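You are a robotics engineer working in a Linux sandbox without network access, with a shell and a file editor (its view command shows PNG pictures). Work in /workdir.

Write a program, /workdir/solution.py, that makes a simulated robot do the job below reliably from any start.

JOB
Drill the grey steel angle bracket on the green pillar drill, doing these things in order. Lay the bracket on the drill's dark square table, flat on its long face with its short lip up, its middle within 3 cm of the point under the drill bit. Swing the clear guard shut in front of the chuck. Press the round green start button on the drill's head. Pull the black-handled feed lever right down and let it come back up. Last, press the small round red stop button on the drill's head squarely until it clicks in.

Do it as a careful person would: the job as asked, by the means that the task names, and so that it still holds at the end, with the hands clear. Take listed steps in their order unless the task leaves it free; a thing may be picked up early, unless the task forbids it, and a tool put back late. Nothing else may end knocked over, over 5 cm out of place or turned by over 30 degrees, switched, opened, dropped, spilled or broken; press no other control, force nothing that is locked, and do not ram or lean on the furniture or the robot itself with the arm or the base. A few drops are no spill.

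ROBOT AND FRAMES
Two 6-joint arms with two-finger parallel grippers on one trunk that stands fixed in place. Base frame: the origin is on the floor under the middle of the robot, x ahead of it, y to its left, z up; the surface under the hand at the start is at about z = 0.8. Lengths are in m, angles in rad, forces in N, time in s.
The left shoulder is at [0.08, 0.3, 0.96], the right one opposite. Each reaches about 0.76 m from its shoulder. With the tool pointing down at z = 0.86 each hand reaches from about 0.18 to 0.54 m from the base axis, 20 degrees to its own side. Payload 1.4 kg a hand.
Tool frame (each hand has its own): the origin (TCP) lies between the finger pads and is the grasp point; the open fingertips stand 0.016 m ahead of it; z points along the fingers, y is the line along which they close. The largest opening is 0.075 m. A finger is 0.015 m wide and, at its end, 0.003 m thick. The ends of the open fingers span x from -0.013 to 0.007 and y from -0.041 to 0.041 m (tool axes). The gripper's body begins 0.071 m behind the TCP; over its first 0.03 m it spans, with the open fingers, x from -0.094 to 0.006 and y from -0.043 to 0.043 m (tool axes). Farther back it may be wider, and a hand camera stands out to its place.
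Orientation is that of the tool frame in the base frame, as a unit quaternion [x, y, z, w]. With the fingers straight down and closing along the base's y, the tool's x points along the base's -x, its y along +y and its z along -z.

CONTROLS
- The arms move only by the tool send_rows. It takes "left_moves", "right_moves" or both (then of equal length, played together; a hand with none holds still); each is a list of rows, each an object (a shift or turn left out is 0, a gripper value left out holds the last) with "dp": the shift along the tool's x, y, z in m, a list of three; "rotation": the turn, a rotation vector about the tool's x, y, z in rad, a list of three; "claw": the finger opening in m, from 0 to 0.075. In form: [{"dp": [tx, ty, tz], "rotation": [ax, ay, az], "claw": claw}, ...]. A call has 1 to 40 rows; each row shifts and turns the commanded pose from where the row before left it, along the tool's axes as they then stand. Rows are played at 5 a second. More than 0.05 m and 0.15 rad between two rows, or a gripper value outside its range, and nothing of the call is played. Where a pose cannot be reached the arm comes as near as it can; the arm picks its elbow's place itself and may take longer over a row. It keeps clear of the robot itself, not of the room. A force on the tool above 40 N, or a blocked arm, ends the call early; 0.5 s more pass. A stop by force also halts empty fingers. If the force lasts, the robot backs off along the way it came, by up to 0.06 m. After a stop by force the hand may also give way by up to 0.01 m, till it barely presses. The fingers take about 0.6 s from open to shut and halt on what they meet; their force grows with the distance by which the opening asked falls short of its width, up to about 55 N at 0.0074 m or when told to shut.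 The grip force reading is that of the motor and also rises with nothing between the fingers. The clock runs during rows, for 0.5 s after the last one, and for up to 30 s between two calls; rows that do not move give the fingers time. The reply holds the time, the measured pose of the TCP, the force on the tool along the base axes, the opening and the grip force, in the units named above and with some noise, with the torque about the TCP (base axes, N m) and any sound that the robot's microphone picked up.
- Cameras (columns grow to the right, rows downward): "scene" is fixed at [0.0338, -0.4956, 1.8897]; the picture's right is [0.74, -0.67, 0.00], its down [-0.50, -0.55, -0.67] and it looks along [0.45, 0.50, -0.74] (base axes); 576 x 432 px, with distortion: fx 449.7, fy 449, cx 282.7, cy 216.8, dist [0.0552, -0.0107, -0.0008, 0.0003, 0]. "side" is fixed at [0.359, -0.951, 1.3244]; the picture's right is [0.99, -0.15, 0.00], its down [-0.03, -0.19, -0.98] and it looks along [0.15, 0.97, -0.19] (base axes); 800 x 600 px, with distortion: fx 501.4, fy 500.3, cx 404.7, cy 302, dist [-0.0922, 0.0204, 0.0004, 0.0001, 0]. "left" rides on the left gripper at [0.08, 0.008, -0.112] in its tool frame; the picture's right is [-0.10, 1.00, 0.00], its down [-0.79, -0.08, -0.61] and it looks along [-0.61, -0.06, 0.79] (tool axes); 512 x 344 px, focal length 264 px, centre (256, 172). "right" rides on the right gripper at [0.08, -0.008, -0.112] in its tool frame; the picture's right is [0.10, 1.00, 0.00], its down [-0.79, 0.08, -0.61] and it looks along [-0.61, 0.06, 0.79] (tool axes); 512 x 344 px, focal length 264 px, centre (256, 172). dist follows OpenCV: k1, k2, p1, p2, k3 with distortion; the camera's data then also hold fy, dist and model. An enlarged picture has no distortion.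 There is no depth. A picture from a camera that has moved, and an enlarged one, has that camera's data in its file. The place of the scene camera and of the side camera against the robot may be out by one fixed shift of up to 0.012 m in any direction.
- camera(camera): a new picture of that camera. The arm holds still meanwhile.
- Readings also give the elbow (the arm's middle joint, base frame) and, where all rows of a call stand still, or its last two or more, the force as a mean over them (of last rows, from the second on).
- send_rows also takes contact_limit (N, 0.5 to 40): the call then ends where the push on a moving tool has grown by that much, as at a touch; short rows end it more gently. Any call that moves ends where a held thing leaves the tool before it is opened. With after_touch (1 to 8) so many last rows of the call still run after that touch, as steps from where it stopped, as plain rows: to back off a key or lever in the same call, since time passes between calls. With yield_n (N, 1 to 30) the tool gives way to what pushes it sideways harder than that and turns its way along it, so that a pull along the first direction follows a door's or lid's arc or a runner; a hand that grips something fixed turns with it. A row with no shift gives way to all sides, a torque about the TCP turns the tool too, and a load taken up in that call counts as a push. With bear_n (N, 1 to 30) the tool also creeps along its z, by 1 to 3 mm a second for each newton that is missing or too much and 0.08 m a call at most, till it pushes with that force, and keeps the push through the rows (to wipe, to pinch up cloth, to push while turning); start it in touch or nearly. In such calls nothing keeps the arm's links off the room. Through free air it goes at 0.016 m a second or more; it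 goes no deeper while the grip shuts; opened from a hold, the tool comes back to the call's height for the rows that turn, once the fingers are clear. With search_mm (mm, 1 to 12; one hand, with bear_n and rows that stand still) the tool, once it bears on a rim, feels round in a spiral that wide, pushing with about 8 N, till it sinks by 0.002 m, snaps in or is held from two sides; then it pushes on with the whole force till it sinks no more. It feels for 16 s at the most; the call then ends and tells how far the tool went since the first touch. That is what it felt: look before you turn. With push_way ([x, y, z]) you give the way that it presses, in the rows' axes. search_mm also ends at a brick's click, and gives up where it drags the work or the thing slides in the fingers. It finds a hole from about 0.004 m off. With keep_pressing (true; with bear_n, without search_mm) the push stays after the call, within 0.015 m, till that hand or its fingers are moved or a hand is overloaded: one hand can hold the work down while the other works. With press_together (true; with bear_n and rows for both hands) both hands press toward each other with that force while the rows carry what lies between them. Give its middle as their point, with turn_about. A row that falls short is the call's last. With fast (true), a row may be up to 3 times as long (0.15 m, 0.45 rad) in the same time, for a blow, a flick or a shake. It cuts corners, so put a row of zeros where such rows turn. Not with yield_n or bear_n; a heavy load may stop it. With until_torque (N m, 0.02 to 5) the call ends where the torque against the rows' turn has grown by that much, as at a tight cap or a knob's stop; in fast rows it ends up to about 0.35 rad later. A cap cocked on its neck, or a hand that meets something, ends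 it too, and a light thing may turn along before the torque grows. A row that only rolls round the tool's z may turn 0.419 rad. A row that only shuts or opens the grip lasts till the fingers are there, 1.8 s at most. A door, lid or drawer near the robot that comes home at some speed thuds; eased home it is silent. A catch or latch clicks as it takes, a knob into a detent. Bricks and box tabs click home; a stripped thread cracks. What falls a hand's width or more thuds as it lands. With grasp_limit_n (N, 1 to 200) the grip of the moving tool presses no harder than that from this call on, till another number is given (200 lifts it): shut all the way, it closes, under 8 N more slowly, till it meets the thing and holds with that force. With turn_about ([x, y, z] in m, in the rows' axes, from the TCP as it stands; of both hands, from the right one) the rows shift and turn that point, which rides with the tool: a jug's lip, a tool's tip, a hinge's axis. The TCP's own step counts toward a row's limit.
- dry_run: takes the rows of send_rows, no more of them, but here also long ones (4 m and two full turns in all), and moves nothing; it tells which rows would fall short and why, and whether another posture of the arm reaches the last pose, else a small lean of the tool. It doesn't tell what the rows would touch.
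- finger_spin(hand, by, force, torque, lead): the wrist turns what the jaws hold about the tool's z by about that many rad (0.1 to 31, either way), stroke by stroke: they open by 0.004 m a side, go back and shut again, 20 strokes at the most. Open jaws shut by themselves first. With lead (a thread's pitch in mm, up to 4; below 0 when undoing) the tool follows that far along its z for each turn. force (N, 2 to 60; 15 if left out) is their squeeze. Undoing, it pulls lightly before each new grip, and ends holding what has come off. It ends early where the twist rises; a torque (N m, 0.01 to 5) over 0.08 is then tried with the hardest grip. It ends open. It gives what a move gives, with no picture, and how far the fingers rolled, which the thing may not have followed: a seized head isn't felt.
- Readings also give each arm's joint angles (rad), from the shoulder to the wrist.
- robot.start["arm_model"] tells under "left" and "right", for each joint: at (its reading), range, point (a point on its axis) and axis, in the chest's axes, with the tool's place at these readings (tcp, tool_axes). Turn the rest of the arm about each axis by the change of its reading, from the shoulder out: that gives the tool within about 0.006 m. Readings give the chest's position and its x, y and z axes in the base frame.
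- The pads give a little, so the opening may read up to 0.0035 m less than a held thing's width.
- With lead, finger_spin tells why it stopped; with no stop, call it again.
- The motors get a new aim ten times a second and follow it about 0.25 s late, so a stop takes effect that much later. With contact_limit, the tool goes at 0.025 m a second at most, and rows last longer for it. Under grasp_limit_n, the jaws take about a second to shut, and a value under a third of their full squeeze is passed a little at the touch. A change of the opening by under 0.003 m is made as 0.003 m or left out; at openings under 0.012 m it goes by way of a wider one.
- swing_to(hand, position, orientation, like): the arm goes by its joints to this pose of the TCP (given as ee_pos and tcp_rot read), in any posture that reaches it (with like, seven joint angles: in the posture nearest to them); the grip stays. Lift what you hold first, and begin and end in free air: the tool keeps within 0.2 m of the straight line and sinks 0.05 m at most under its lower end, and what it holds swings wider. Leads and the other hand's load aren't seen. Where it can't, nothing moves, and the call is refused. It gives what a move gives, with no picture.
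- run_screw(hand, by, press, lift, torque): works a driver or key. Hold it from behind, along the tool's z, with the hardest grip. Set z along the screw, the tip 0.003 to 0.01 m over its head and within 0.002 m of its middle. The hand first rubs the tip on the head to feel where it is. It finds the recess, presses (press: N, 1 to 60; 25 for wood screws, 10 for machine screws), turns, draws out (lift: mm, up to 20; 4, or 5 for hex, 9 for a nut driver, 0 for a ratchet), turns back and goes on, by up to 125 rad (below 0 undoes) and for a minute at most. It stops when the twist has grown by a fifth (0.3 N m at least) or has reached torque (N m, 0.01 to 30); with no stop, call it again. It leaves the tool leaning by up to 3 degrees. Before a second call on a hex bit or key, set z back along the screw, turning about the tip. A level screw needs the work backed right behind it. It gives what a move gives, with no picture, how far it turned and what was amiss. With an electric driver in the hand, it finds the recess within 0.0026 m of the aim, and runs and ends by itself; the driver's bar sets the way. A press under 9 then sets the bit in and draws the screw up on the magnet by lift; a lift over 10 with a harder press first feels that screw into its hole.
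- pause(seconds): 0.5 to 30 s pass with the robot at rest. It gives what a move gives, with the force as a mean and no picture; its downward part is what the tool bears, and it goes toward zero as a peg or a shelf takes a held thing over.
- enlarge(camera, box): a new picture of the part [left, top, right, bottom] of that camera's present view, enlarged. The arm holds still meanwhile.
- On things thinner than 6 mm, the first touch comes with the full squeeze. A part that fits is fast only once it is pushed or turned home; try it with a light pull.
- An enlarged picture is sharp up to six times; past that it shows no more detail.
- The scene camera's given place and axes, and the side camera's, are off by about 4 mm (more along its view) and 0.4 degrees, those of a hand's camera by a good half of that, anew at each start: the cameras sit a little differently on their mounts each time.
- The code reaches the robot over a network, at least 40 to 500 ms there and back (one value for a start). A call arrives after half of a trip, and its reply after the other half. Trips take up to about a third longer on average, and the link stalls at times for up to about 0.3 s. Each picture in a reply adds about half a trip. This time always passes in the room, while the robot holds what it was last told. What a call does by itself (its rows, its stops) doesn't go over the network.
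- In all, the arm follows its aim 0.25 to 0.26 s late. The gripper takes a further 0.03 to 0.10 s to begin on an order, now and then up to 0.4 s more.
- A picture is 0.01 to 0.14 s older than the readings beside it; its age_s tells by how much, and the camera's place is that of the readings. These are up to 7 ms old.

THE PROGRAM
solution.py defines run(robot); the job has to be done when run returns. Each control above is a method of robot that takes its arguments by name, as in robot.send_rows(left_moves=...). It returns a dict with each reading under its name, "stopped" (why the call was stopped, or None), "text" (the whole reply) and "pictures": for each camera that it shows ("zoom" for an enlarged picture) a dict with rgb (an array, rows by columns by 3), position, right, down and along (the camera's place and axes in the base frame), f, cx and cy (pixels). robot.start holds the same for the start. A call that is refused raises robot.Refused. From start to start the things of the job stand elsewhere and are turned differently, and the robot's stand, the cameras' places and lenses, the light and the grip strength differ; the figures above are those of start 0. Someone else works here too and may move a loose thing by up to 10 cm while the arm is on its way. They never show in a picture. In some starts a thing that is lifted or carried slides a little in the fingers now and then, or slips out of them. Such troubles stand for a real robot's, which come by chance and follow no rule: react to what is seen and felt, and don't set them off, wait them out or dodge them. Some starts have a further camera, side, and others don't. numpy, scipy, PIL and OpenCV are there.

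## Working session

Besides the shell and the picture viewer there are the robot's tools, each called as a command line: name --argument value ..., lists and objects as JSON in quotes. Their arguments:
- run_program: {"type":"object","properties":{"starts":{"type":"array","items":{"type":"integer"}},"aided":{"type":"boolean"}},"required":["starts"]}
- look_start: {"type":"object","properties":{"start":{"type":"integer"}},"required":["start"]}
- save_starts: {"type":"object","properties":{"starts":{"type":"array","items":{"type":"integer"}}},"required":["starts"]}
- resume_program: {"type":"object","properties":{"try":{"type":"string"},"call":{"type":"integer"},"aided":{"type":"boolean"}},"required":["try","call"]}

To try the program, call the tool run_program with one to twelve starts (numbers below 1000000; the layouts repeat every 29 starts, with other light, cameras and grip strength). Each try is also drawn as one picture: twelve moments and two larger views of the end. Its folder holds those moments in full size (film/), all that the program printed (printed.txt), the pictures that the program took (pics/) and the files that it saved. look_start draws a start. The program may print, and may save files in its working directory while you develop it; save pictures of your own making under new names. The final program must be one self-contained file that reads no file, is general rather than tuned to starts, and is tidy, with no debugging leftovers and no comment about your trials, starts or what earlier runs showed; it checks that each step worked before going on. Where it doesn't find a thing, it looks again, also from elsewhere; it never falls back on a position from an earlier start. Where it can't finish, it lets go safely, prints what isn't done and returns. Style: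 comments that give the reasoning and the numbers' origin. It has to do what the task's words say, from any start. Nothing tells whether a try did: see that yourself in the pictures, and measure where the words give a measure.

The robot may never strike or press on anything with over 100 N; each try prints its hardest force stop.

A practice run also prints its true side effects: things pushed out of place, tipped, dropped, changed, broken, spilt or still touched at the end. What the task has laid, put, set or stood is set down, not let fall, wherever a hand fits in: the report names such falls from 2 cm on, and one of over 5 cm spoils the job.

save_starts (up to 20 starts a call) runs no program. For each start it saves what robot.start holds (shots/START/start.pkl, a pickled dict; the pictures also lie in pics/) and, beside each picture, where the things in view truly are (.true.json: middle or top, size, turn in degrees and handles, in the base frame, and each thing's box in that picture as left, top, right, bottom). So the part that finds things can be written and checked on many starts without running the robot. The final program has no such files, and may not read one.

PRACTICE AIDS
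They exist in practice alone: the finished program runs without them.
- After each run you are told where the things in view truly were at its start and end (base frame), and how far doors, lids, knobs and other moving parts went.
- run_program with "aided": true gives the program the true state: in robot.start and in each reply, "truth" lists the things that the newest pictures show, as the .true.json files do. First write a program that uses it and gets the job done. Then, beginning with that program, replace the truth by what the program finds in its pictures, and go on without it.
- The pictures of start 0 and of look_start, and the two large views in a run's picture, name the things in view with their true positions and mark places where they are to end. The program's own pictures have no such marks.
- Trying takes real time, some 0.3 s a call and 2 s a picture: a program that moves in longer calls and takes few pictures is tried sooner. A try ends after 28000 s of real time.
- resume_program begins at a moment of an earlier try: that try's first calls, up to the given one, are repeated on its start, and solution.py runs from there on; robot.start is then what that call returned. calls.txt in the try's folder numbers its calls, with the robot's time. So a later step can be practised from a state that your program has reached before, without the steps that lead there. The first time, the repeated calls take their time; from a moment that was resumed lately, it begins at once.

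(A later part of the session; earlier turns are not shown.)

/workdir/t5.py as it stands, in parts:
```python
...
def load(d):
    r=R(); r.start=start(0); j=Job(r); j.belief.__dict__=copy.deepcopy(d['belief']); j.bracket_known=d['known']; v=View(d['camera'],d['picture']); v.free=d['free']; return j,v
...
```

```bash
cd /workdir; cat parts/g_job.py
```

```text
# ---------------------------------------------------------------- the job

JAWS = .036             # opening round the 8 mm lip: 14 mm of play a side
TIP = np.array([.004, 0, .016])     # the foremost spot of the shut fingers, in the tool's frame

# The fence stands 30 mm behind the bit and the bracket is 25 mm from middle to side,
# so aiming 8 mm short of the bit leaves 13 mm to the fence and 22 mm to the task's limit.
GOALS = [flat(-.008, 0, 0, yaw) for yaw in (0, 180)]
# The hand's camera forbids fingers flatter than 50 degrees on the bench, and the drill's head
# forbids steeper ones under the bit. So the bracket is mostly set down at the table's front
# and taken anew, and where no arm reaches both it and the table, on the bench before that.
TABLE_STOPS = [flat(x, y, 0, yaw + half) for half in (0, 180) for yaw in (0, 20, -20, 40)
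               for y in (0, -.035) for x in (-.058, -.068)]
BENCH_STOPS = [flat(x, y, BENCH_Z, yaw) for x, y in ((-.10, -.27), (-.17, -.23), (-.19, -.14), (-.19, 0))
               for yaw in (0, 30, -30, 180)]


def surface_at(x, y):
    """The levels at which a bracket could lie with its middle there."""
    levels = [high[2] for low, high, _ in (TABLE, FOOT) if low[0] < x < high[0] and low[1] < y < high[1]]
    return levels or [BENCH_Z]


def could_lie(pose):
    """On the drill itself the bracket is not sought behind the fence, among the column's grey parts."""
    return pose[2, 3] < BENCH_Z + .02 or pose[0, 3] < .03


def grasp(bracket, end, pitch):
    """The tool's pose on the lip, from one end or the other, with its tips 2 mm above the flange."""
    axes = aim(end, pitch)
    return bracket @ frame((0, LIP_Y, .010 - (axes @ (.007, 0, .017))[2]), axes)


def hover(pose):
    """Where the hand stands before and after it works at a pose: off the lip's end and a bit higher."""
    return shifted(backed(pose, .055), .015 * Z)


def touching(point, axes):
    return frame(point - axes @ TIP, axes)


def pushed(start, spot, way):
    """The bracket's poses, 1 cm of the fingertip's way apart, as it is pushed at a spot (in its own axes)."""
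    blocks = np.array([FOOT[:2], *CLAMPS])[:, :, :2]
    rim = [(x, y, 0) for x in (-.025, -.012, 0, .012, .025) for y in np.linspace(-.045, .045, 7)]

    def gap(pose):
        return box_distances(apply(pose, rim)[:, :2], blocks).min()

    # Behind a far face the finger bears on the edge with about the bracket's own weight,
    # which draws the middle of the friction halfway to it.
    middle = (BRACKET_BALANCE + spot) / 2 if start[0, :3] @ way < -.5 else BRACKET_BALANCE
    lever = (spot - middle) * (1, 1, 0)
    spin = np.cross(lever, way) / FRICTION_RADIUS ** 2
    twist = np.r_[spin, way] * .005 / length(way + np.cross(spin, lever))
    step = frame(middle) @ nudge(twist) @ frame(-middle)
    poses, least = [start], min(gap(start), 0) - 1e-4
    while len(poses) <= 14:
        pose = poses[-1] @ step
        if gap(pose) < least:
            # Against the drill's foot it is shoved aside, unless it runs into it head on.
            out = max((X, -X, Y, -Y), key=lambda out: gap(shifted(pose, .005 * out)))
            pose = shifted(pose, (least - gap(pose)) * out)
            if out @ pose[:3, :3] @ way < -.5:
                break
        # Never toward the bench's edge, nor away from the robot where its reach is nearly at an end.
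        if not min(BENCH_FRONT + .05, start[0, 3] - 1e-4) < pose[0, 3] < max(.03, start[0, 3] + 1e-4):
            break
        poses.append(pose)
    return poses[::2]


def astray(pose):
    """How far a bracket on the bench is from the good places, counting a wrong turn as up to 5 cm."""
    return min(length((pose - stop)[:2, 3]) for stop in BENCH_STOPS) + .05 * abs(np.sin(np.radians(yaw_of(pose) - 15)))


def looks_like_steel(view, pose, share=.8):
    """Whether a bracket's flange at this pose in the camera's axes is grey, and brighter than the ground round it.

    In log red the steel stands out from the bench by 0.9 and from the drill's table by 0.5.
    """
    flange, ground = (view.colours(spots[view.shows(spots)])
                      for spots in (apply(pose, FLANGE_SPOTS), apply(pose, GROUND_SPOTS)))
    return (len(flange) > 6 and len(ground) > 1 and is_grey(flange).mean() > share
            and np.median(flange[:, 0]) - np.median(ground[:, 0]) > .25)


class Job:
    def __init__(self, robot):
        self.robot = robot
        self.belief = Belief(robot.start)
        self.arms = {hand: Arm(self, hand) for hand in HANDS}
        self.fixed_cameras = [camera for camera in ("scene", "side") if camera in robot.start["pictures"]]
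        self.guard = 90             # degrees open, until it has been seen
        self.bracket_known = False
        self.gauged = set()         # hands whose camera has seen the drill
        self.missed_at = None       # where the bracket was last looked for in vain
        self.known_holds = {}
        self.pressed = False        # whether the button pressed last was the green one
        self.started = False        # whether the green one was pressed at all

    def obstacles(self, but=None):
        """Boxes round everything near the drill but the thing that is to be touched."""
        things = {"guard": guard_boxes(self.guard), "lever": LEVER_BOXES, "buttons": BUTTON_BOXES}
        if self.bracket_known and not self.belief.holder:
            things["bracket"] = [box_round(apply(self.belief.bracket(), BRACKET_CORNERS), 0)]
        return np.array(FIXTURES + [box for name in things if name != but for box in things[name]])

    def use(self, hand):
        for other in HANDS:
            if other != hand:
                self.arms[other].rest()
        return self.arms[hand]

    # -- looking

    def attempt(self, view, shape, where, least, prepare=None, loose=False):
        """Fit a shape on a copy of the belief; give the share of edges found and the copy, if that is enough."""
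        trial = copy.deepcopy(self.belief)
        if prepare:
            prepare(trial)
        share = trial.fit(view, shape, where, loose)
        return (share, trial) if share >= least else (0, None)

    def adopt(self, *attempts):
        _, trial = max(attempts, key=lambda item: item[0], default=(0, None))
        self.belief = trial or self.belief
        return trial is not None

    def hand_view(self, hand):
        view = View(hand, self.robot.camera(camera=hand)["pictures"][hand])
        self.belief.note(hand, view.pose @ inverse(self.belief.mounts[hand]))
        for body in gripper_bodies(self.arms[hand].width):
            view.block(apply(inverse(self.belief.eye(view)) @ self.belief.tool(hand), body))
        return view

    def fixed_view(self, camera, point, radius):
        """An enlarged picture round a point, or None where the camera doesn't cover it."""
        whole = View(camera, self.robot.start["pictures"][camera])
        point = apply(inverse(self.belief.eye(whole)), point)
        half = radius * whole.focal / point[2] * np.array([4 / 3, 1])
        size = np.array(whole.free.shape[::-1])
        if not whole.shows(point) or (2 * half >= size).any():
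            return None
        corner = np.clip(whole.pixels(point) - half, 0, size - 2 * half)
        box = np.r_[corner, corner + 2 * half].astype(int).tolist()
        return View(camera, self.robot.enlarge(camera=camera, box=box)["pictures"]["zoom"])

    def gauge(self, view):
        """Correct the camera's pose by the drill. Chance finds a third of its edges, a true fit over half."""
        return self.adopt(self.attempt(view, DRILL, lambda belief: np.eye(4), .5))

    def viewpoint(self, arm, point, distances, pitches, wanted=.03):
        """The first of the easiest poses from which a point shows just ahead of the fingertips, or None."""
        balls, boxes = gripper_balls(arm.width), self.obstacles()
        best = 0, None
        for distance, pitch, swing in itertools.product(distances, pitches, (.5, 0, 1)):
            axes = aim(swing * arm.heading(point), pitch)
            # The fingers leave free what lies within 30 degrees of the tool's axis, seen from the camera.
            eye = point - distance * axes @ about(Y, -20) @ Z
            pose = frame(eye - axes @ self.belief.mounts[arm.hand][:3, 3], axes)
            if not DRILL.hides(point[None], eye)[0]:
                best = max(best, (arm.ease([pose], balls, boxes, wanted), pose), key=lambda item: item[0])
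            if best[0] == 1:
                break
        return best[1]

    def look(self, hand, point, distances, pitches, wanted=.03):
        """Bring a hand's camera to bear on a point. Give the picture, or None where the arm can't."""
        pose = self.viewpoint(self.arms[hand], np.array(point), distances, pitches, wanted)
        if pose is None:
            return None
        self.use(hand).travel(pose)
        view = self.hand_view(hand)
        if self.gauge(view):
            self.gauged.add(hand)
        return view

    def calibrate(self, hand):
        """Before an arm first works near anything, it looks at the drill's table from a safe way off."""
        for point in ((-.08, 0, .002), (-.10, .06, .002), (-.10, -.06, .002)):
            if hand not in self.gauged:
                self.look(hand, point, (.36, .42, .31), (35, 45, 25, 55), wanted=.07)
        if hand not in self.gauged:
            raise Trouble("the %s hand's camera does not make out the drill" % hand)

    def find_drill(self):
        start = self.robot.start
        for hand, arm in self.arms.items():
            view = View(hand, start["pictures"][hand])
            self.adopt(self.attempt(view, fingers(arm.width), lambda belief: belief.tool(hand), .7))
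        places = [flat(x, y, 0, yaw) for x in np.arange(-.2, .21, .1) for y in np.arange(-.4, .41, .1)
                  for yaw in range(-30, 31, 6)]

        def search(view):
            return self.adopt(*(self.attempt(view, DRILL, lambda belief: np.eye(4), .62, lambda b: b.put_drill(pose))
                                for pose in self.belief.scan(view, DRILL, places, .048, .008)[:5]))

        found = any(search(View(camera, start["pictures"][camera])) for camera in self.fixed_cameras)
        for arm in self.arms.values():
            # Straight up first: what stands on the bench round the hands is not known.
            arm.move(shifted(arm.pose, .12 * Z), step=.028)
            arm.rest()
        if not found and not any(search(View(camera, self.robot.camera(camera=camera)["pictures"][camera]))
                                 for camera in self.fixed_cameras):
            raise Trouble("the drill is not to be seen")

    def bracket_attempt(self, view, pose):
        def prepare(belief):
            belief.put_bracket(pose, .008)
            if view.camera in HANDS:
                # The bracket tells better than the drill's edges how far the hand is from it.
                belief.loosen(Belief.SHIFT[view.camera], [.002] * 3)

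        share, trial = self.attempt(view, BRACKET, Belief.bracket, .72, prepare, loose=True)
        if trial and could_lie(trial.bracket()) and looks_like_steel(view, inverse(trial.eye(view)) @ trial.bracket()):
            return share, trial
        return 0, None

    def spot_bracket(self, view):
        """Find the bracket in a picture: where it is thought to be, else wherever something grey shows."""
        def both_ways(pose):
            # Turned end for end it still fits up to 0.9 of its outline, so the two have to compete.
            return [self.bracket_attempt(view, pose @ flat(0, 0, 0, yaw)) for yaw in (0, 180)]

        if view is None:
            return False
        attempts = both_ways(self.lying()) if self.bracket_known else []
        best = max((share for share, _ in attempts), default=0)
        if best < .88:
            eye = self.belief.eye(view)
            spots = np.array([(x, y, z + .008) for x in np.arange(BENCH_FRONT, .25, .03)
                              for y in np.arange(-.47, .3, .03) for z in surface_at(x, y)])
            seen = apply(inverse(eye), spots)
            spots = spots[view.shows(seen) & is_grey(view.colours(seen)) & ~DRILL.hides(spots, eye[:3, 3])]
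            if best:
                # A middling fit may be that of a bracket a little way off.
                spots = spots[length(spots - self.lying()[:3, 3]) < .07]
            places = [flat(x, y, z - .008, yaw) for x, y, z in spots for yaw in range(0, 360, 12)]
            poses = self.belief.scan(view, BRACKET, list(filter(could_lie, places)), .016, .004)
            for pose in [pose for pose in poses[:200] if looks_like_steel(view, inverse(eye) @ pose, .6)][:5]:
                attempts += both_ways(pose)
        found = self.adopt(*attempts)
        self.bracket_known |= found
        return found

    def lying(self):
        """The bracket's pose, taken as flat on the nearest level."""
        pose = self.belief.bracket()
        level = min((BENCH_Z, FOOT[1][2], 0), key=lambda z: abs(z - pose[2, 3]))
        return flat(*pose[:2, 3], level, yaw_of(pose))

    def find_bracket(self):
        """Look where the bracket was last, then with the fixed cameras, then from over each part of the bench."""
        def by_hand(spot):
            point = np.add(spot, .01 * Z)
            aside = {hand: abs(arm.heading(point)) > 50 for hand, arm in self.arms.items()}
            for hand in sorted(HANDS, key=lambda hand: (hand not in self.gauged, aside[hand])):
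                self.calibrate(hand)
                view = self.look(hand, point, (.36, .3, .44), (30, 20, 42, 52), wanted=.05)
                if view:
                    return self.spot_bracket(view)
            return False

        def by_fixed(camera):
            self.finish()
            view = self.fixed_view(camera, (0, -.15, -.06), .33)
            return view and self.gauge(view) and self.spot_bracket(view)

        spots = [(-.06, -.25, BENCH_Z), (-.19, -.25, BENCH_Z), (-.18, -.05, BENCH_Z), (-.05, 0, 0),
                 (.08, -.3, BENCH_Z), (-.15, -.38, BENCH_Z), (-.15, .2, BENCH_Z)]
        if not (self.bracket_known and by_hand(self.lying()[:3, 3])
                or any(by_fixed(camera) for camera in self.fixed_cameras) or any(by_hand(spot) for spot in spots)):
            self.bracket_known = False
            raise Trouble("the bracket is not to be seen lying flat")

    def look_closely(self, hand):
        """A last look from just over the bracket. False if the plan has to be made anew."""
        if hand not in self.gauged:
            # The arm's true reach is only known from now on; it may differ by 2 cm.
            self.calibrate(hand)
            return False
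        before = self.lying()
        view = self.look(hand, before[:3, 3] + .02 * Z, (.21, .25, .3), (45, 35, 52, 25, 60), wanted=.025)
        if not self.spot_bracket(view):
            raise Trouble("the bracket is gone")
        return self.moved(before) < .02

    def moved(self, before):
        return length(apply(before, BRACKET_CORNERS) - apply(self.lying(), BRACKET_CORNERS)).max()
< truncated lines 295-478 >
...   arm.creep(shifted(pose, .001 * Z), within=.003)
        arm.move(shifted(pose, -.003 * Z), share=.3)
        arm.trim = np.zeros(6)
        arm.move(frame(arm.pose[:3, 3], pose[:3, :3]), share=0)
        arm.grip(JAWS)
        self.belief.put_bracket(self.lying(), .005)
        arm.move(hover(arm.pose), step=.012)

    def recover(self):
        """After a mishap: lay down what is still held, open the fingers and draw the hands up."""
        for arm in self.arms.values():
            if arm.loaded and self.holding(arm):
                self.lay_aside(arm)
            elif not arm.resting:
                if arm.loaded:
                    x, y, z = self.belief.bracket()[:3, 3]
                    level = max([level for level in surface_at(x, y) if level < z + .01], default=BENCH_Z)
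                    self.belief.put_bracket(flat(x, y, level, yaw_of(self.belief.bracket())), .01)
                arm.grip(np.clip(arm.width + .01, JAWS, .075))
                arm.trim = np.zeros(6)
                arm.move(hover(arm.pose), step=.012)
            arm.confirm_command()

    def lay_aside(self, arm):
        """Set a held bracket down on the surface under it, or else on a free stretch of bench."""
        now = self.belief.bracket()
        x, y, z = now[:3, 3]
        below = [flat(x, y, level, yaw_of(now)) for level in surface_at(x, y) if -.01 < z - level < .07]
        target = (below or BENCH_STOPS)[0]
        pose = self.setting_pose(arm, target, shifted(arm.pose, (target - now)[:3, 3]))
        if not below:
            arm.travel(hover(pose))
        self.set_down(arm, pose)

    def lay_bracket(self):
        """Look, make one carry or push, and look again, until the bracket is seen under the bit."""
        fresh, mishaps = False, 0
        for _ in range(24):
            try:
                if not fresh:
                    self.find_bracket()
                self.known_holds = {}
                start = self.lying()
                # Seen to 3 mm or so, a bracket within 2 cm is safely within the task's 3 cm.
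                if start[2, 3] == 0 and length(start[:2, 3]) < .02:
                    if not fresh:
                        return
                    fresh = False
                    continue
                fresh = True
                ease, way, target = self.plan_carry(start)
                if way and (ease > .5 or start[2, 3] > BENCH_Z):
                    if self.look_closely(way[0]):
                        self.carry(way, target)
                else:
                    slide, hand, poses = self.plan_push(start)
                    if self.look_closely(hand):
                        self.push(slide, hand, poses)
                        self.find_bracket()
                        if self.moved(start) < .006:
                            raise Trouble("the push did not shift the bracket")
            except Trouble as trouble:
                fresh, mishaps = False, mishaps + 1
                if mishaps > 8:
                    raise
                print("Trying again:", trouble)
                self.recover()
        raise Trouble("the bracket could not be brought under the bit")

    # -- guard, buttons, lever

    def easiest(self, choices, poses_for, opening, but):
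        """Of choices (hand, manner), the first that is easy, or else the easiest, for all the poses of a step."""
        balls, boxes = gripper_balls(opening), self.obstacles(but)
        ease, hand, manner = max(((min(self.arms[hand].ease(poses_for(manner), balls, boxes), .6), hand, manner)
                                  for hand, manner in choices), key=lambda item: item[0])
        if ease <= 0:
            raise Trouble("no hand reaches the " + but)
        return hand, manner

    def see_guard(self, hand):
        """Measure the guard's angle by the yellow strip along its clear pane."""
        self.arms[hand].grip(.075)
        view = self.look(hand, (-.05, .05, .17), (.3, .35, .26), (70, 60, 80), wanted=.04)
        if view is None:
            raise Trouble("the guard cannot be looked at")
        to_camera = inverse(self.belief.eye(view))

        def yellow(opened, z):
            points = apply(to_camera, [on_guard(.07, along, z, opened) for along in np.linspace(.004, .102, 20)])
            return view.colours(points) @ (.5, .5, -1) * view.shows(points)

        # Yellow signs hang behind the drill, so only what is yellower than above and below it counts.
        angles = np.arange(0, 101, 2)
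        scores = [np.clip(yellow(a, .21) - np.maximum(yellow(a, .198), yellow(a, .222)), 0, .6).mean() for a in angles]
        if max(scores) > .15:
            self.guard = angles[np.argmax(scores)]
        return max(scores) > .15

    def shut_guard(self):
        def pushing(manner, opened, off=0):
            # Low on the pane, under its knob and 2 cm from its free edge. The hand turns with the pane:
            # fingers that pointed at the hinge would wedge it.
            swing, pitch = manner
            return touching(on_guard(.073 + off, .085, .122, opened), aim(-25 - swing * max(opened, 0) / 90, pitch))

        choices = [(hand, (swing, pitch)) for hand in HANDS[::-1] for swing in (35, 25) for pitch in (80, 86, 76)]
        hand, manner = self.easiest(choices, lambda m: [pushing(m, a) for a in (90, 45, 0, -6)], 0, "guard")
        self.calibrate(hand)
        arm = self.use(hand)
        self.see_guard(hand)
        arm.grip(0)
        arm.travel(pushing(manner, self.guard, .04))
        arm.creep(pushing(manner, self.guard, .01), within=.004)
        arm.heard = ""
        # The catch clicks as it takes; past the shut angle each step adds some 5 N.
        for opened in [*np.arange(self.guard, 12, -13), 8, 4, 1, -2, -5, -8]:
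            if "click" in arm.heard:
                break
            arm.move(pushing(manner, opened), step=.012)
            if arm.miss(pushing(manner, opened)) > .025:
                raise Trouble("the guard does not give way")
        self.guard = 0
        arm.move(backed(pushing(manner, 0, .03), .02))
        seen = self.see_guard(hand)
        if (self.guard > 10 and seen) or ("click" not in arm.heard and (self.guard > 2 or not seen)):
            raise Trouble("the guard has not latched")

    def patch(self, view, point):
        """The colour of a 6 mm square on the head's front, or None where the picture doesn't show it."""
        square = [(0, y, z) for y in (-.003, 0, .003) for z in (-.003, 0, .003)]
        spots = apply(inverse(self.belief.eye(view)), point + square)
        return np.median(view.colours(spots), axis=0) if view.shows(spots).mean() > .6 else None

    def see_panel(self, hand):
        """Look at the head. Give the green button's place, the red one's, and whether the lamp is lit."""
        self.calibrate(hand)
        self.arms[hand].grip(.075)
        beside_lamp = LAMP + (.007, .022, 0)
        for aside in (0, -.03, .03):
            view = self.look(hand, (-.079, aside, .31), (.24, .28, .32), (85, 75, 92), wanted=.04)
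            colours = [view and self.patch(view, point) for point in (*BUTTONS, LAMP, beside_lamp)]
            if all(colour is not None for colour in colours):
                # A step of 0.5 in log colour is a factor of 1.6, far more than shading makes on one face.
                greener = (colours[0] - colours[1]) @ (-1, 1, 0)
                if abs(greener) > .5:
                    return (*BUTTONS[::1 if greener > 0 else -1], (colours[2] - colours[3]).mean() > .5)
        raise Trouble("the drill's buttons are not to be made out")

    def switch(self, on):
        """Press the green or the red button, with shut fingers along its axis, unless the lamp shows it done."""
        def poses_for(axes):
            return [touching(button + depth * X, axes) for button in BUTTONS for depth in (-.04, .004)]

        choices = [(hand, aim(yaw, pitch, roll)) for yaw, pitch in ((0, 89), (5, 87), (-5, 87), (10, 85), (-10, 85))
                   for roll in (0, 90, -90) for hand in HANDS]
        hand, axes = self.easiest(choices, poses_for, 0, "buttons")
        green, red, lit = self.see_panel(hand)
        if lit == on and self.pressed == on:
            return
        arm, face = self.use(hand), touching(green if on else red, axes)
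        arm.grip(0)
        arm.travel(shifted(face, -.035 * X))
        self.gauge(self.hand_view(hand))
        arm.creep(shifted(face, -.006 * X), within=.0012)
        arm.heard = ""
        self.pressed, self.started = on, self.started or on
        # The button goes in by 4 mm. Aiming at a force rather than deeper keeps the tip from skidding.
        for force in (3, 6, 10, 14):
            arm.move(shifted(face, .004 * X), step=.004, force=force * X)
            if "click" in arm.heard:
                break
        arm.move(shifted(face, -.002 * X))
        arm.move(shifted(face, -.04 * X), step=.015)
        if self.see_panel(hand)[2] != on:
            raise Trouble("the lamp shows that the drill has not " + ("started" if on else "stopped"))

    def see_lever(self, hand):
        """Look at the lever. Give whether its black handle shows at rest, darker than what is beside it."""
        view = self.look(hand, on_lever(.12) + .02 * Y, (.32, .28, .36, .24), (90, 100, 80, 110), wanted=.04)
        if view is None:
            return False
        handle = np.array([on_lever(radius) for radius in np.linspace(.115, .18, 9)])
        on, beside = (apply(inverse(self.belief.eye(view)), handle - aside * Y) for aside in (0, .028))
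        darker = (view.colours(beside) - view.colours(on)).mean(1)[view.shows(on) & view.shows(beside)]
        return len(darker) > 1 and np.median(darker) > .4

    def pull_lever(self):
        def holding(pitches, pulled):
            # At a yaw of 10 degrees the pads lie flat on the outward leaning handle all the way.
            # The wrist goes along with the lever's turn as far as it can; for the rest the handle turns in the pads.
            # It is held near its end: farther in, the fingertips would catch on the belt cover.
            return frame(on_lever(.177, pulled), aim(10, np.interp(pulled, (0, LEVER_ON_WORK), pitches)))

        def lead(pulled, force, squeeze):
            """Aim at an angle with a pull along the arc. Give the angle reached, or None if the handle got away."""
            way = on_lever(1, pulled + 1) - on_lever(1, pulled)
            try:
                arm.tug(holding(pitches, pulled), force * way / length(way), squeeze)
            except Trouble as trouble:
                # A soft arm that merely sticks may count as blocked; it can go on from where it is.
                if "blocked" not in str(trouble):
                    return None
            x, _, z = arm.pose[:3, 3] - LEVER_HUB
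            return LEVER_REST - np.degrees(np.arctan2(z, -x)) if in_hand() else None

        def in_hand():
            return .024 < arm.width < .035      # the handle reads about 30 mm

        choices = [(hand, (top, bottom)) for hand in HANDS for bottom in (112, 104) for top in (92, 100, 108, 116)]
        hand, pitches = self.easiest(choices, lambda p: [holding(p, a) for a in range(0, 91, 30)], .055, "lever")
        self.calibrate(hand)
        arm = self.use(hand)
        arm.grip(.075)
        self.see_lever(hand)
        arm.travel(backed(holding(pitches, 0), .075))
        self.gauge(self.hand_view(hand))
        arm.grip(.055)
        arm.creep(holding(pitches, 0))
        arm.grip(0, limit=14)
        arm.trim = np.zeros(6)
        # Each step aims 5 degrees ahead, and what it falls short adds to the pull. The lever is right down
        # when it gives no more under a growing pull, near the angle at which the bit meets the flange.
        pulled, force, stalled = 0, 2, 0
        while stalled < 3 and in_hand() and force < 18 and pulled < LEVER_STOP:
            # The pads hold 0.75 of the squeeze. More squeeze than is needed keeps the handle from turning
            # in them, which stops mattering at the bottom.
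            reached = lead(pulled + 5, force, 45 if pulled + 5 > LEVER_ON_WORK else max(14, 3 * force))
            if reached is None:
                break
            force += .35 * (pulled + 5 - reached)
            stalled = stalled + 1 if reached > LEVER_ON_WORK - 3 and reached - pulled < 1.5 else 0
            pulled = reached
        # Let the spring lift the lever, with the hand going along so that it doesn't fly up. The fingers
        # open 12 degrees short of the top, where they are still well clear of the belt cover.
        for back in np.linspace(pulled, min(pulled, 12 + max(pulled - LEVER_ON_WORK, 0)), 10)[1:]:
            if in_hand():
                lead(back, back / 60, 26)
        arm.grip(.06)
        arm.move(backed(arm.pose, .08), step=.015)
        arm.confirm_command()
        arm.grip(.075)
        if stalled < 2 and pulled < LEVER_STOP:
            raise Trouble("the lever did not come right down")
        if not self.see_lever(hand):
            raise Trouble("the lever is not seen to be up again")

    def repeat(self, step):
        for left in (2, 1, 0):
            try:
                return step()
            except Trouble as trouble:
                if not left:
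                    raise
                print("Trying again:", trouble)
                self.recover()

    def finish(self):
        for arm in self.arms.values():
            arm.rest()

    def leave_safe(self):
        """When the job can't be finished: let go, stop the drill if it was started, and draw back."""
        steps = [("let go", self.recover)]
        steps += [("stop the drill", lambda: self.repeat(lambda: self.switch(False)))] if self.started else []
        for name, step in steps + [("take the hands away", self.finish)]:
            try:
                step()
            except (Trouble, self.robot.Refused) as trouble:
                print("Could not %s: %s" % (name, trouble))


def run(robot):
    job = Job(robot)
    steps = [("find the drill", job.find_drill),
             ("lay the bracket under the bit", job.lay_bracket),
             ("shut the guard", lambda: job.repeat(job.shut_guard)),
             ("make sure that the bracket is still under the bit", job.lay_bracket),
             ("start the drill", lambda: job.repeat(lambda: job.switch(True))),
             ("pull the feed lever", lambda: job.repeat(job.pull_lever)),
             ("stop the drill", lambda: job.repeat(lambda: job.switch(False))),
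             ("take the hands away", lambda: job.repeat(job.finish))]
    for done, (_, step) in enumerate(steps):
        try:
            step()
        except (Trouble, robot.Refused) as trouble:
            print("Giving up:", trouble)
            print("Not done:", "; ".join(name for name, _ in steps[done:]))
            job.leave_safe()
            return
    print("The bracket is drilled and the drill is stopped.")
```

```bash
cd /workdir; sed -n 290,482p parts/g_job.py
```

```text
            raise Trouble("the bracket is gone")
        return self.moved(before) < .02

    def moved(self, before):
        return length(apply(before, BRACKET_CORNERS) - apply(self.lying(), BRACKET_CORNERS)).max()

    def check_place(self, hand):
        """With the fingers just off the bracket, make sure that no one has moved it meanwhile."""
        if self.adopt(self.attempt(self.hand_view(hand), BRACKET, Belief.bracket, .72)):
            return
        # If it was missed here before and then found here after all, it merely shows badly from this pose.
        if self.missed_at is None or self.moved(self.missed_at) > .012:
            self.missed_at = self.lying()
            raise Trouble("the bracket seems to have been moved")

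    # -- the bracket

    def holds(self, bracket):
        """The ease of each way (hand, end, pitch) in which the lip of a bracket lying there can be held."""
        key = bracket.round(4).tobytes()
        if key not in self.known_holds:
            balls, boxes = gripper_balls(JAWS), self.obstacles(but="bracket")
            ways = self.known_holds[key] = {}
            for way in itertools.product(HANDS, (0, 180), (46, 50, 38, 25, 10, 58, 66, 74, 82)):
                pose = grasp(bracket, *way[1:])
                ease = self.arms[way[0]].ease([pose, hover(pose), shifted(pose, .012 * Z)], balls, boxes)
                if ease > .25:
                    ways[way] = ease
        return self.known_holds[key]

    def best_carry(self, start, stops, legs):
        """The easiest (ease, way, target) that begins a passage to a goal by way of stops, in that many legs."""
        best = 0, None, None
        here = self.holds(start)
        for target in stops[legs - 1] if here else ():
            there = self.holds(target)
            ease, way = max(((min(here[way], there[way]), way) for way in here if way in there),
                            key=lambda item: item[0], default=(0, None))
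            if ease > best[0] and legs > 1:
                ease = min(ease, max(self.best_carry(target, stops, fewer)[0] for fewer in range(1, legs)))
            if ease > best[0]:
                best = ease, way, target
            if best[0] == 1:
                break
        return best

    def plan_carry(self, start):
        """The next carry toward the goal. Each further leg has to be paid for with more ease."""
        stops = [GOALS, TABLE_STOPS, BENCH_STOPS]
        best = 0, None, None
        for legs in (1, 2) if start[2, 3] > -.01 else (1, 2, 3):
            ease, way, target = self.best_carry(start, stops, legs)
            if ease > best[0]:
                best = ease, way, target
            if best[0] > .5:
                break
        return best

    def push_poses(self, spot, normal, slide, least):
        """A hand and its poses that push the bracket through a slide with over the least ease, or None.

        Pressing on top and dragging would only skid, so the tip goes down beside a face. Behind a
        far face, the slanting finger bears on its upper edge, which holds as well.
        """
        balls, boxes = gripper_balls(0), self.obstacles(but="bracket")
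        balls[:, 2] = np.minimum(balls[:, 2], .007)     # the very tip is to touch the bench
        # The tip comes down 9 mm off the face, and its middle stays 4 mm off it.
        path = [apply(slide[0], spot - .009 * normal)] + [apply(pose, spot - .004 * normal) for pose in slide[1:]]
        lip = np.array([BRACKET.boxes[1][:2]])
        for pitch, roll, hand in itertools.product((44, 36, 50, 56, 61), (0, 45, -45, 90, -90), HANDS):
            arm = self.arms[hand]
            axes = aim(arm.heading(path[0]), pitch, roll)
            ends = [touching(point + .002 * Z, axes) for point in (path[0], path[-1], path[0] + .02 * Z)]
            if arm.ease(ends, balls, boxes, wanted=.004) > least:
                off_lip = box_distances(apply(inverse(slide[0]) @ ends[0], balls[:, :3]), lip) - balls[:, 3]
                if off_lip.min() > .003:
                    return hand, [touching(point + .002 * Z, axes) for point in path]
        return None

    def plan_push(self, start):
        """The first of a short series of pushes after which the bracket is easy to pick up (best-first search)."""
        def pushes_from(pose, done, least):
            for push in PUSH_SPOTS:
                slide = pushed(pose, *push)
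                if len(slide) > 2 and self.push_poses(*push, slide[:3], least):
                    # One more push has to gain 2 cm to be worth while.
                    yield from ((astray(slide[count - 1]) + .02 * len(done), done, push, slide[:count])
                                for count in range(3, len(slide) + 1))

        nearest = astray(start), None
        # With a nearly straight elbow the readings of a tip that bears on the bench are poor, so such pushes come last.
        for least in (1, .5, 0):
            waiting, seen = list(pushes_from(start, [], .99 * least)), set()
            while waiting and len(seen) < 40:
                waiting.sort(key=lambda item: -item[0])
                _, done, push, slide = waiting.pop()
                cell = (*np.round(slide[-1][:2, 3] / .012), round(yaw_of(slide[-1]) / 10))
                plan = cell not in seen and self.push_poses(*push, slide, .99 * least)
                if plan:
                    seen.add(cell)
                    series = done + [(slide, *plan)]
                    # A push falls short by a centimetre at times, so the bracket has to be easy to take there too.
                    if all(self.plan_carry(pose)[0] > .5 for pose in slide[-2:]):
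                        return series[0]
                    nearest = min(nearest, (astray(slide[-1]), series[0]), key=lambda item: item[0])
                    waiting += pushes_from(slide[-1], series, .99 * least)
        if nearest[1] is None:
            raise Trouble("the bracket lies where no hand can take or push it")
        return nearest[1]

    def push(self, slide, hand, poses):
        arm = self.use(hand)
        arm.travel(hover(shifted(poses[0], .02 * Z)))
        self.check_place(hand)
        poses = [shifted(pose, (self.lying() - slide[0])[:3, 3]) for pose in poses]
        arm.grip(0)
        arm.creep(shifted(poses[0], .035 * Z), within=.004)
        arm.creep(shifted(poses[0], .014 * Z), within=.003)
        # 3.5 N keeps the tip down at the 8 mm face. Only where it leads the way must it stay
        # in the air, as it would dig into the bench like a chisel.
        force = np.zeros(3)
        if (poses[-1] - poses[0])[:2, 3] @ poses[0][:2, 2] < .2 * length((poses[-1] - poses[0])[:2, 3]):
            arm.trim, force = np.zeros(6), -3.5 * Z
        # The bracket slides at 2 or 3 N. The arm gives 1 mm to 0.12 N, so what it falls short is made up by force.
        for pose in poses + poses[-1:]:
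            arm.move(pose, step=.012, force=force)
            force = np.clip(force + 120 * (pose - arm.pose)[:3, 3] * (1, 1, 0), -5, 5)
        self.belief.put_bracket(slide[-1], .008)
        # First a little way back, so as not to lift the bracket's edge.
        clear = shifted(frame(arm.pose[:3, 3], poses[-1][:3, :3]), .3 * (poses[-2] - poses[-1])[:3, 3])
        arm.move(clear, step=.015)
        arm.move(shifted(clear, .04 * Z), step=.015)
        arm.grip(.075)

    def check_grip(self, arm):
        """See how the bracket sits in the fingers now, and where the hand is under its weight."""
        view = self.hand_view(arm.hand)
        self.belief.loosen(Belief.BRACKET, [.06, .02, .06, .003, .001, .003])
        self.adopt(self.attempt(view, BRACKET, Belief.bracket, .65))
        flange = BRACKET_CORNERS[BRACKET_CORNERS[:, 2] < .01]
        view.block(apply(inverse(self.belief.eye(view)) @ self.belief.bracket(), flange))
        view.maps.clear()
        self.gauge(view)

    def setting_pose(self, arm, target, planned):
        """The tool's pose that lays the bracket on a target, levelled as far as the arm can."""
        held = inverse(arm.pose) @ self.belief.bracket()
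        balls, boxes = gripper_balls(JAWS), self.obstacles(but="bracket")
        for share in (1, .5, 0):
            axes = blend(planned, target @ inverse(held), share)[:3, :3]
            bracket = frame(axes=axes) @ held
            lowest = apply(bracket, BRACKET_CORNERS)[:, 2].min()
            pose = frame(target[:3, 3] - (*bracket[:2, 3], lowest), axes)
            if arm.ease([pose], balls, boxes) > 0:
                break
        return pose

    def holding(self, arm):
        """The 8 mm lip reads 4.5 to 8 mm, as the pads give."""
        return .004 < arm.width < .012

    def carry(self, way, target):
        arm = self.use(way[0])
        arm.travel(hover(grasp(self.lying(), *way[1:])))
        self.check_place(arm.hand)
        start = self.lying()
        taking, planned = grasp(start, *way[1:]), grasp(target, *way[1:])
        arm.grip(JAWS)
        arm.creep(taking)
        arm.grip(0)
        if not self.holding(arm):
            raise Trouble("the fingers missed the lip")
        # The closing fingers centre the lip.
        self.belief.put_bracket(shifted(start, start[:3, 1] * ((arm.pose - taking)[:3, 3] @ start[:3, 1])), .003)
        self.belief.take_bracket(arm.hand)
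        arm.creep(shifted(taking, .012 * Z), within=.005)
        if start[2, 3] < -.01:
            arm.move(hover(taking), step=.015)
            arm.travel(shifted(hover(planned), .01 * Z))
            self.check_grip(arm)
        setting = self.setting_pose(arm, target, planned)
        arm.creep(shifted(setting, .012 * Z), within=.003)
        if not self.holding(arm):
            raise Trouble("the bracket slipped out")
        self.set_down(arm, setting)

    def set_down(self, arm, pose):
        """Lower the bracket and let the surface take its weight before the fingers open."""
        arm.creep(shifted(pose, .001 * Z), within=.003)
        arm.move(shifted(pose, -.003 * Z), share=.3)
        arm.trim = np.zeros(6)
        arm.move(frame(arm.pose[:3, 3], pose[:3, :3]), share=0)
        arm.grip(JAWS)
```

```bash
cd /workdir; cat > t21.py <<'E'
import pickle,numpy as np
O=pickle.load(open('t20.pkl','rb'))
print(len(O))
for cam in (('left','right'),('scene','side')):
    T=[o for o in O if o[2] in cam and o[3]=='true' and o[5]<.012]
    F=[o for o in O if o[2] in cam and o[5]>.03]
    print(cam,len(T),len(F))
    for name,k in (('share',4),('grey',7),('all',8),('unh',9),('q',10)):
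        print(' ',name,'true',np.percentile([o[k] for o in T],[0,1,5,25,50,100]).round(2),'false',np.percentile([o[k] for o in F],[0,50,90,99,100]).round(2) if F else None)
    for o in sorted(F,key=lambda o:-o[4])[:25]: print('   F',o[0][5:14],o[1],o[2],'%.2f d%.3f'%(o[4],o[5]),o[6],np.round(o[7:],2))
    for o in sorted(T,key=lambda o:o[8])[:12]: print('   T',o[0][5:14],o[1],o[2],'%.2f d%.3f'%(o[4],o[5]),o[6],np.round(o[7:],2))
E
python3 t21.py; sed -n 115,135p parts/b_shapes.py; grep -n "def is_grey" -A8 parts/*.py
```

```text
603
('left', 'right') 412 121
  share true [0.82 0.88 0.93 0.98 0.99 1.  ] false [0.72 0.8  0.88 1.   1.  ]
  grey true [1. 1. 1. 1. 1. 1.] false [0.5 1.  1.  1.  1. ]
  all true [0.17 0.38 0.5  0.77 0.9  1.15] false [-0.96  0.02  0.45  0.59  0.59]
  unh true [0.08 0.39 0.55 0.83 0.91 1.15] false [-1.25 -0.08  0.65  0.91  0.92]
  q true [0.14 0.52 0.58 0.91 0.97 1.38] false [-1.06  0.03  0.7   0.99  1.06]
   F 021_start 11 right 1.00 d0.149 [-0.048 -0.121 -0.077] [ 1.   -0.18 -0.18 -0.15]
   F 021_start 11 right 1.00 d0.149 [-0.048 -0.121 -0.077] [ 1.   -0.17 -0.17 -0.15]
   F 021_start 11 right 1.00 d0.149 [-0.048 -0.121 -0.077] [ 1.   -0.17 -0.17 -0.15]
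   F 029_start 1 right 0.97 d0.281 [ 0.025 -0.015  0.   ] [ 1.   -0.3  -0.3  -0.29]
   F 036_start 2 right 0.95 d0.551 [ 0.234  0.308 -0.12 ] [ 1.   -0.17 -1.11 -0.24]
   F 036_start 3 right 0.94 d0.199 [ 0.025 -0.061 -0.   ] [ 1.   -0.37 -0.37 -0.32]
   F 036_start 3 right 0.92 d0.208 [ 0.021 -0.063 -0.   ] [ 0.88 -0.32 -0.32 -0.3 ]
   F 036_start 3 right 0.92 d0.247 [-0.004 -0.058  0.001] [ 0.88 -0.38 -0.38 -0.23]
   F 031_start 23 right 0.91 d0.126 [ 0.029 -0.083 -0.074] [1.   0.28 0.65 0.66]
   F 036_start 3 right 0.90 d0.199 [ 0.016 -0.075 -0.   ] [ 0.57 -0.39 -0.39 -0.25]
   F 036_start 5 right 0.90 d0.566 [ 0.257  0.315 -0.12 ] [ 1.   -0.02 -1.   -0.75]
   F 029_start 1 right 0.89 d0.563 [ 0.245  0.31  -0.12 ] [ 1.   -0.01 -1.   -0.75]
   F 036_start 9 right 0.88 d0.238 [0.021 0.015 0.   ] [ 1.   -0.65 -0.65 -0.6 ]
   F 029_start 1 right 0.88 d0.570 [ 0.253  0.314 -0.12 ] [ 1.   -0.02 -0.77 -0.02]
   F 037_start 3 right 0.88 d0.210 [ 0.014 -0.049 -0.   ] [ 1.   -0.39 -0.39 -0.38]
   F 029_start 1 right 0.87 d0.262 [ 0.015 -0.034  0.   ] [ 1.   -0.25 -0.25 -0.21]
   F 029_start 3 right 0.86 d0.559 [ 0.227  0.314 -0.12 ] [ 1.   -0.01 -0.96 -0.67]
   F 036_start 2 right 0.86 d0.558 [ 0.239  0.313 -0.12 ] [ 1.   -0.03 -0.98 -0.69]
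   F 036_start 3 right 0.86 d0.222 [-0.032 -0.069  0.   ] [ 0.75 -0.37 -0.37 -0.22]
   F 021_start 1 right 0.86 d0.554 [ 0.235  0.311 -0.12 ] [ 1.   -0.08 -0.95 -0.67]
   F 029_start 1 right 0.86 d0.265 [ 0.024 -0.032  0.   ] [ 1.   -0.35 -0.35 -0.31]
   F 031_start 11 right 0.86 d0.166 [ 0.029 -0.029 -0.077] [1.   0.59 0.74 0.85]
   F 031_start 33 right 0.86 d0.164 [ 0.029 -0.032 -0.076] [1.   0.49 0.57 0.69]
   F 037_start 5 right 0.86 d0.257 [-0.014 -0.097  0.   ] [0.67 0.02 0.02 0.05]
   F 021_start 8 right 0.85 d0.059 [-0.209 -0.231 -0.12 ] [0.88 0.4  0.92 1.06]
   T 021_start 8 right 0.94 d0.007 [-0.157 -0.222 -0.12 ] [1.   0.17 0.08 0.14]
   T 036_start 3 left 0.88 d0.003 [-0.072 -0.033  0.001] [1.   0.36 0.38 0.88]
   T 021_start 8 right 0.93 d0.006 [-0.132 -0.2   -0.12 ] [1.   0.36 0.28 0.34]
   T 037_start 2 left 0.85 d0.001 [-0.067 -0.033  0.   ] [1.   0.38 0.59 1.04]
   T 028_start 2 left 0.90 d0.002 [-0.07  -0.033  0.001] [1.   0.38 0.71 1.02]
   T 021_start 13 left 0.98 d0.007 [-0.051 -0.003 -0.   ] [1.   0.39 0.35 0.37]
   T 029_start 3 left 0.92 d0.003 [-0.069 -0.031  0.001] [1.   0.39 0.45 0.89]
   T 037_start 8 left 0.93 d0.004 [-0.073 -0.033  0.   ] [1.   0.39 0.42 0.89]
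   T 029_start 2 left 0.94 d0.002 [-0.07  -0.033  0.001] [1.   0.39 0.74 1.04]
   T 028_start 3 left 0.90 d0.001 [-0.069 -0.032  0.001] [1.   0.4  0.75 1.01]
   T 029_start 4 left 0.89 d0.003 [-0.016 -0.019  0.001] [1.   0.41 0.56 0.65]
   T 021_start 13 left 0.93 d0.002 [-0.057 -0.002 -0.   ] [1.   0.43 0.38 0.4 ]
('scene', 'side') 41 29
  share true [0.76 0.76 0.76 0.84 0.89 1.  ] false [0.72 0.78 0.85 0.91 0.92]
  grey true [0.94 0.96 1.   1.   1.   1.  ] false [0.75 0.94 1.   1.   1.  ]
  all true [0.39 0.45 0.59 0.71 0.75 1.06] false [-0.35 -0.1   0.14  0.27  0.28]
  unh true [0.39 0.45 0.59 0.71 0.75 1.11] false [-0.35 -0.09  0.13  0.27  0.28]
  q true [0.62 0.64 0.7  0.77 0.89 1.29] false [-0.29 -0.02  0.17  0.35  0.36]
   F 029_start 0 scene 0.92 d0.239 [-0.266 -0.111 -0.12 ] [0.75 0.14 0.12 0.16]
   F 029_start 0 scene 0.90 d0.239 [-0.266 -0.111 -0.12 ] [0.75 0.14 0.12 0.16]
   F 036_start 0 scene 0.85 d0.142 [-0.266 -0.096 -0.12 ] [ 0.94 -0.17 -0.18 -0.14]
   F 028_start 0 scene 0.85 d0.212 [-0.266 -0.085 -0.12 ] [ 0.94 -0.3  -0.31 -0.29]
   F 030_start 0 scene 0.84 d0.392 [-0.264 -0.279 -0.12 ] [ 1.   -0.1  -0.1  -0.02]
   F 036_start 0 scene 0.83 d0.142 [-0.266 -0.097 -0.12 ] [ 1.   -0.17 -0.18 -0.14]
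   F 028_start 0 scene 0.83 d0.212 [-0.266 -0.085 -0.12 ] [ 0.94 -0.3  -0.31 -0.29]
   F 030_start 0 scene 0.82 d0.392 [-0.264 -0.28  -0.12 ] [ 1.   -0.09 -0.08 -0.02]
   F 031_start 0 scene 0.82 d0.392 [-0.264 -0.28  -0.12 ] [ 1.   -0.09 -0.09 -0.02]
   F 031_start 0 scene 0.82 d0.392 [-0.264 -0.279 -0.12 ] [ 1.   -0.1  -0.1  -0.02]
   F 030_start 0 scene 0.80 d0.392 [-0.264 -0.28  -0.12 ] [ 1.   -0.1  -0.08 -0.02]
   F 028_start 0 scene 0.79 d0.210 [-0.266 -0.089 -0.12 ] [ 0.88 -0.35 -0.35 -0.27]
   F 037_start 0 scene 0.79 d0.048 [-0.067 -0.248 -0.12 ] [0.75 0.17 0.17 0.19]
   F 031_start 0 scene 0.79 d0.392 [-0.264 -0.28  -0.12 ] [ 1.   -0.1  -0.09 -0.02]
   F 036_start 0 scene 0.78 d0.103 [-0.268 -0.093 -0.12 ] [ 0.75 -0.27 -0.27 -0.19]
   F 036_start 0 scene 0.78 d0.206 [-0.256  0.019 -0.12 ] [ 0.88 -0.18 -0.18 -0.17]
   F 036_start 1 side 0.77 d0.256 [-0.256 -0.294 -0.12 ] [ 1.   -0.06 -0.02  0.03]
   F 036_start 0 scene 0.77 d0.142 [-0.266 -0.097 -0.12 ] [ 0.81 -0.18 -0.18 -0.11]
   F 036_start 0 scene 0.76 d0.318 [-0.075  0.058 -0.   ] [0.94 0.28 0.28 0.35]
   F 021_start 0 scene 0.76 d0.207 [-0.265 -0.168 -0.12 ] [ 0.94 -0.01 -0.02  0.05]
   F 022_start 0 scene 0.76 d0.207 [-0.265 -0.168 -0.12 ] [ 0.94 -0.02 -0.02  0.04]
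   F 036_start 0 scene 0.76 d0.144 [-0.267 -0.097 -0.12 ] [ 0.81 -0.12 -0.17 -0.03]
   F 036_start 1 side 0.75 d0.256 [-0.256 -0.294 -0.12 ] [ 1.   -0.06 -0.02  0.03]
   F 036_start 0 scene 0.75 d0.318 [-0.075  0.058 -0.   ] [0.94 0.27 0.27 0.36]
   F 029_start 0 scene 0.75 d0.239 [-0.265 -0.109 -0.12 ] [0.88 0.11 0.09 0.14]
   T 036_start 0 scene 1.00 d0.002 [-0.029 -0.178 -0.12 ] [1.   0.39 0.39 0.7 ]
   T 037_start 0 scene 0.97 d0.001 [-0.058 -0.172 -0.12 ] [0.94 0.55 0.55 0.66]
   T 036_start 0 scene 0.76 d0.001 [-0.141 -0.166 -0.12 ] [1.   0.59 0.59 0.62]
   T 029_start 0 scene 0.93 d0.001 [-0.089 -0.187 -0.12 ] [1.  0.6 0.6 0.7]
   T 022_start 0 scene 0.90 d0.001 [-0.141 -0.166 -0.12 ] [1.   0.6  0.6  0.73]
   T 021_start 0 scene 0.97 d0.001 [-0.029 -0.176 -0.12 ] [1.   0.67 0.67 0.71]
   T 023_start 0 scene 0.85 d0.001 [ 0.112 -0.17  -0.12 ] [1.   0.71 0.71 0.77]
   T 021_start 0 scene 0.82 d0.001 [ 0.112 -0.17  -0.12 ] [1.   0.71 0.71 0.77]
   T 031_start 0 scene 0.85 d0.001 [ 0.112 -0.17  -0.12 ] [1.   0.71 0.71 0.77]
   T 032_start 0 scene 0.85 d0.001 [ 0.112 -0.17  -0.12 ] [1.   0.71 0.71 0.77]
   T 022_start 0 scene 0.82 d0.001 [ 0.112 -0.17  -0.12 ] [1.   0.71 0.71 0.77]
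   T 034_start 0 scene 0.85 d0.001 [ 0.113 -0.17  -0.12 ] [1.   0.71 0.72 0.81]
# It is 0.09 x 0.05 x 0.03 and bent from 8 mm steel, which makes about 0.35 kg.
BRACKET = Shape(boxes=[((-.025, -.045, 0), (.025, .045, .008), 0),
                       ((-.025, .037, .003), (.025, .045, .03), .0025)])
BRACKET_CORNERS = np.array([(x, y, z) for x in (-.025, .025) for y, z in (
    (-.045, 0), (0, 0), (.045, 0), (.045, .03), (.037, .03), (.037, .008), (-.045, .008))])
BRACKET_WEIGHT = 3.4
BRACKET_BALANCE = np.array([0, .008, .007])
LIP_Y = .041
# Where a fingertip may push it: a spot at the foot of a face, and the direction into that face.
PUSH_SPOTS = [(np.array([side * .025, y, 0]), -side * X) for side in (1, -1) for y in (-.036, -.02, -.005, .008, .021)]
PUSH_SPOTS += [(np.array([0, -.045, 0]), Y)]
# A push that passes the balance point at this distance turns the bracket as much as it shifts it.
FRICTION_RADIUS = .038
FLANGE_SPOTS = [(x, y, .008) for x in (-.016, -.009, .009, .016) for y in (-.035, -.015, .005, .02)]
GROUND_SPOTS = [(x, y, 0) for x in (-.04, .04) for y in (-.03, 0, .03)] + [(0, -.06, 0), (0, .06, 0)]

# A finger's outline as (tool x, distance from its inner face, tool z), measured in the hand's camera.
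FINGER = [(.0092, .0204, -.051), (.0068, .0076, -.0136), (.0068, .0017, .0172),
          (.0026, 0, .0154), (-.0081, 0, .0126), (-.040, 0, -.035)]


parts/c_view.py:14:def is_grey(colours):
parts/c_view.py-15-    """Bench and drill are green by 0.4 and more in log colour; a camera's cast stays under 0.25."""
parts/c_view.py-16-    red, green, blue = colours.T
parts/c_view.py-17-    return (np.abs(green - red) < .25) & (np.abs(blue - red) < .4)
parts/c_view.py-18-
parts/c_view.py-19-
parts/c_view.py-20-class View:
parts/c_view.py-21-    """One picture. Its methods take points in the camera's own axes."""
parts/c_view.py-22-
```

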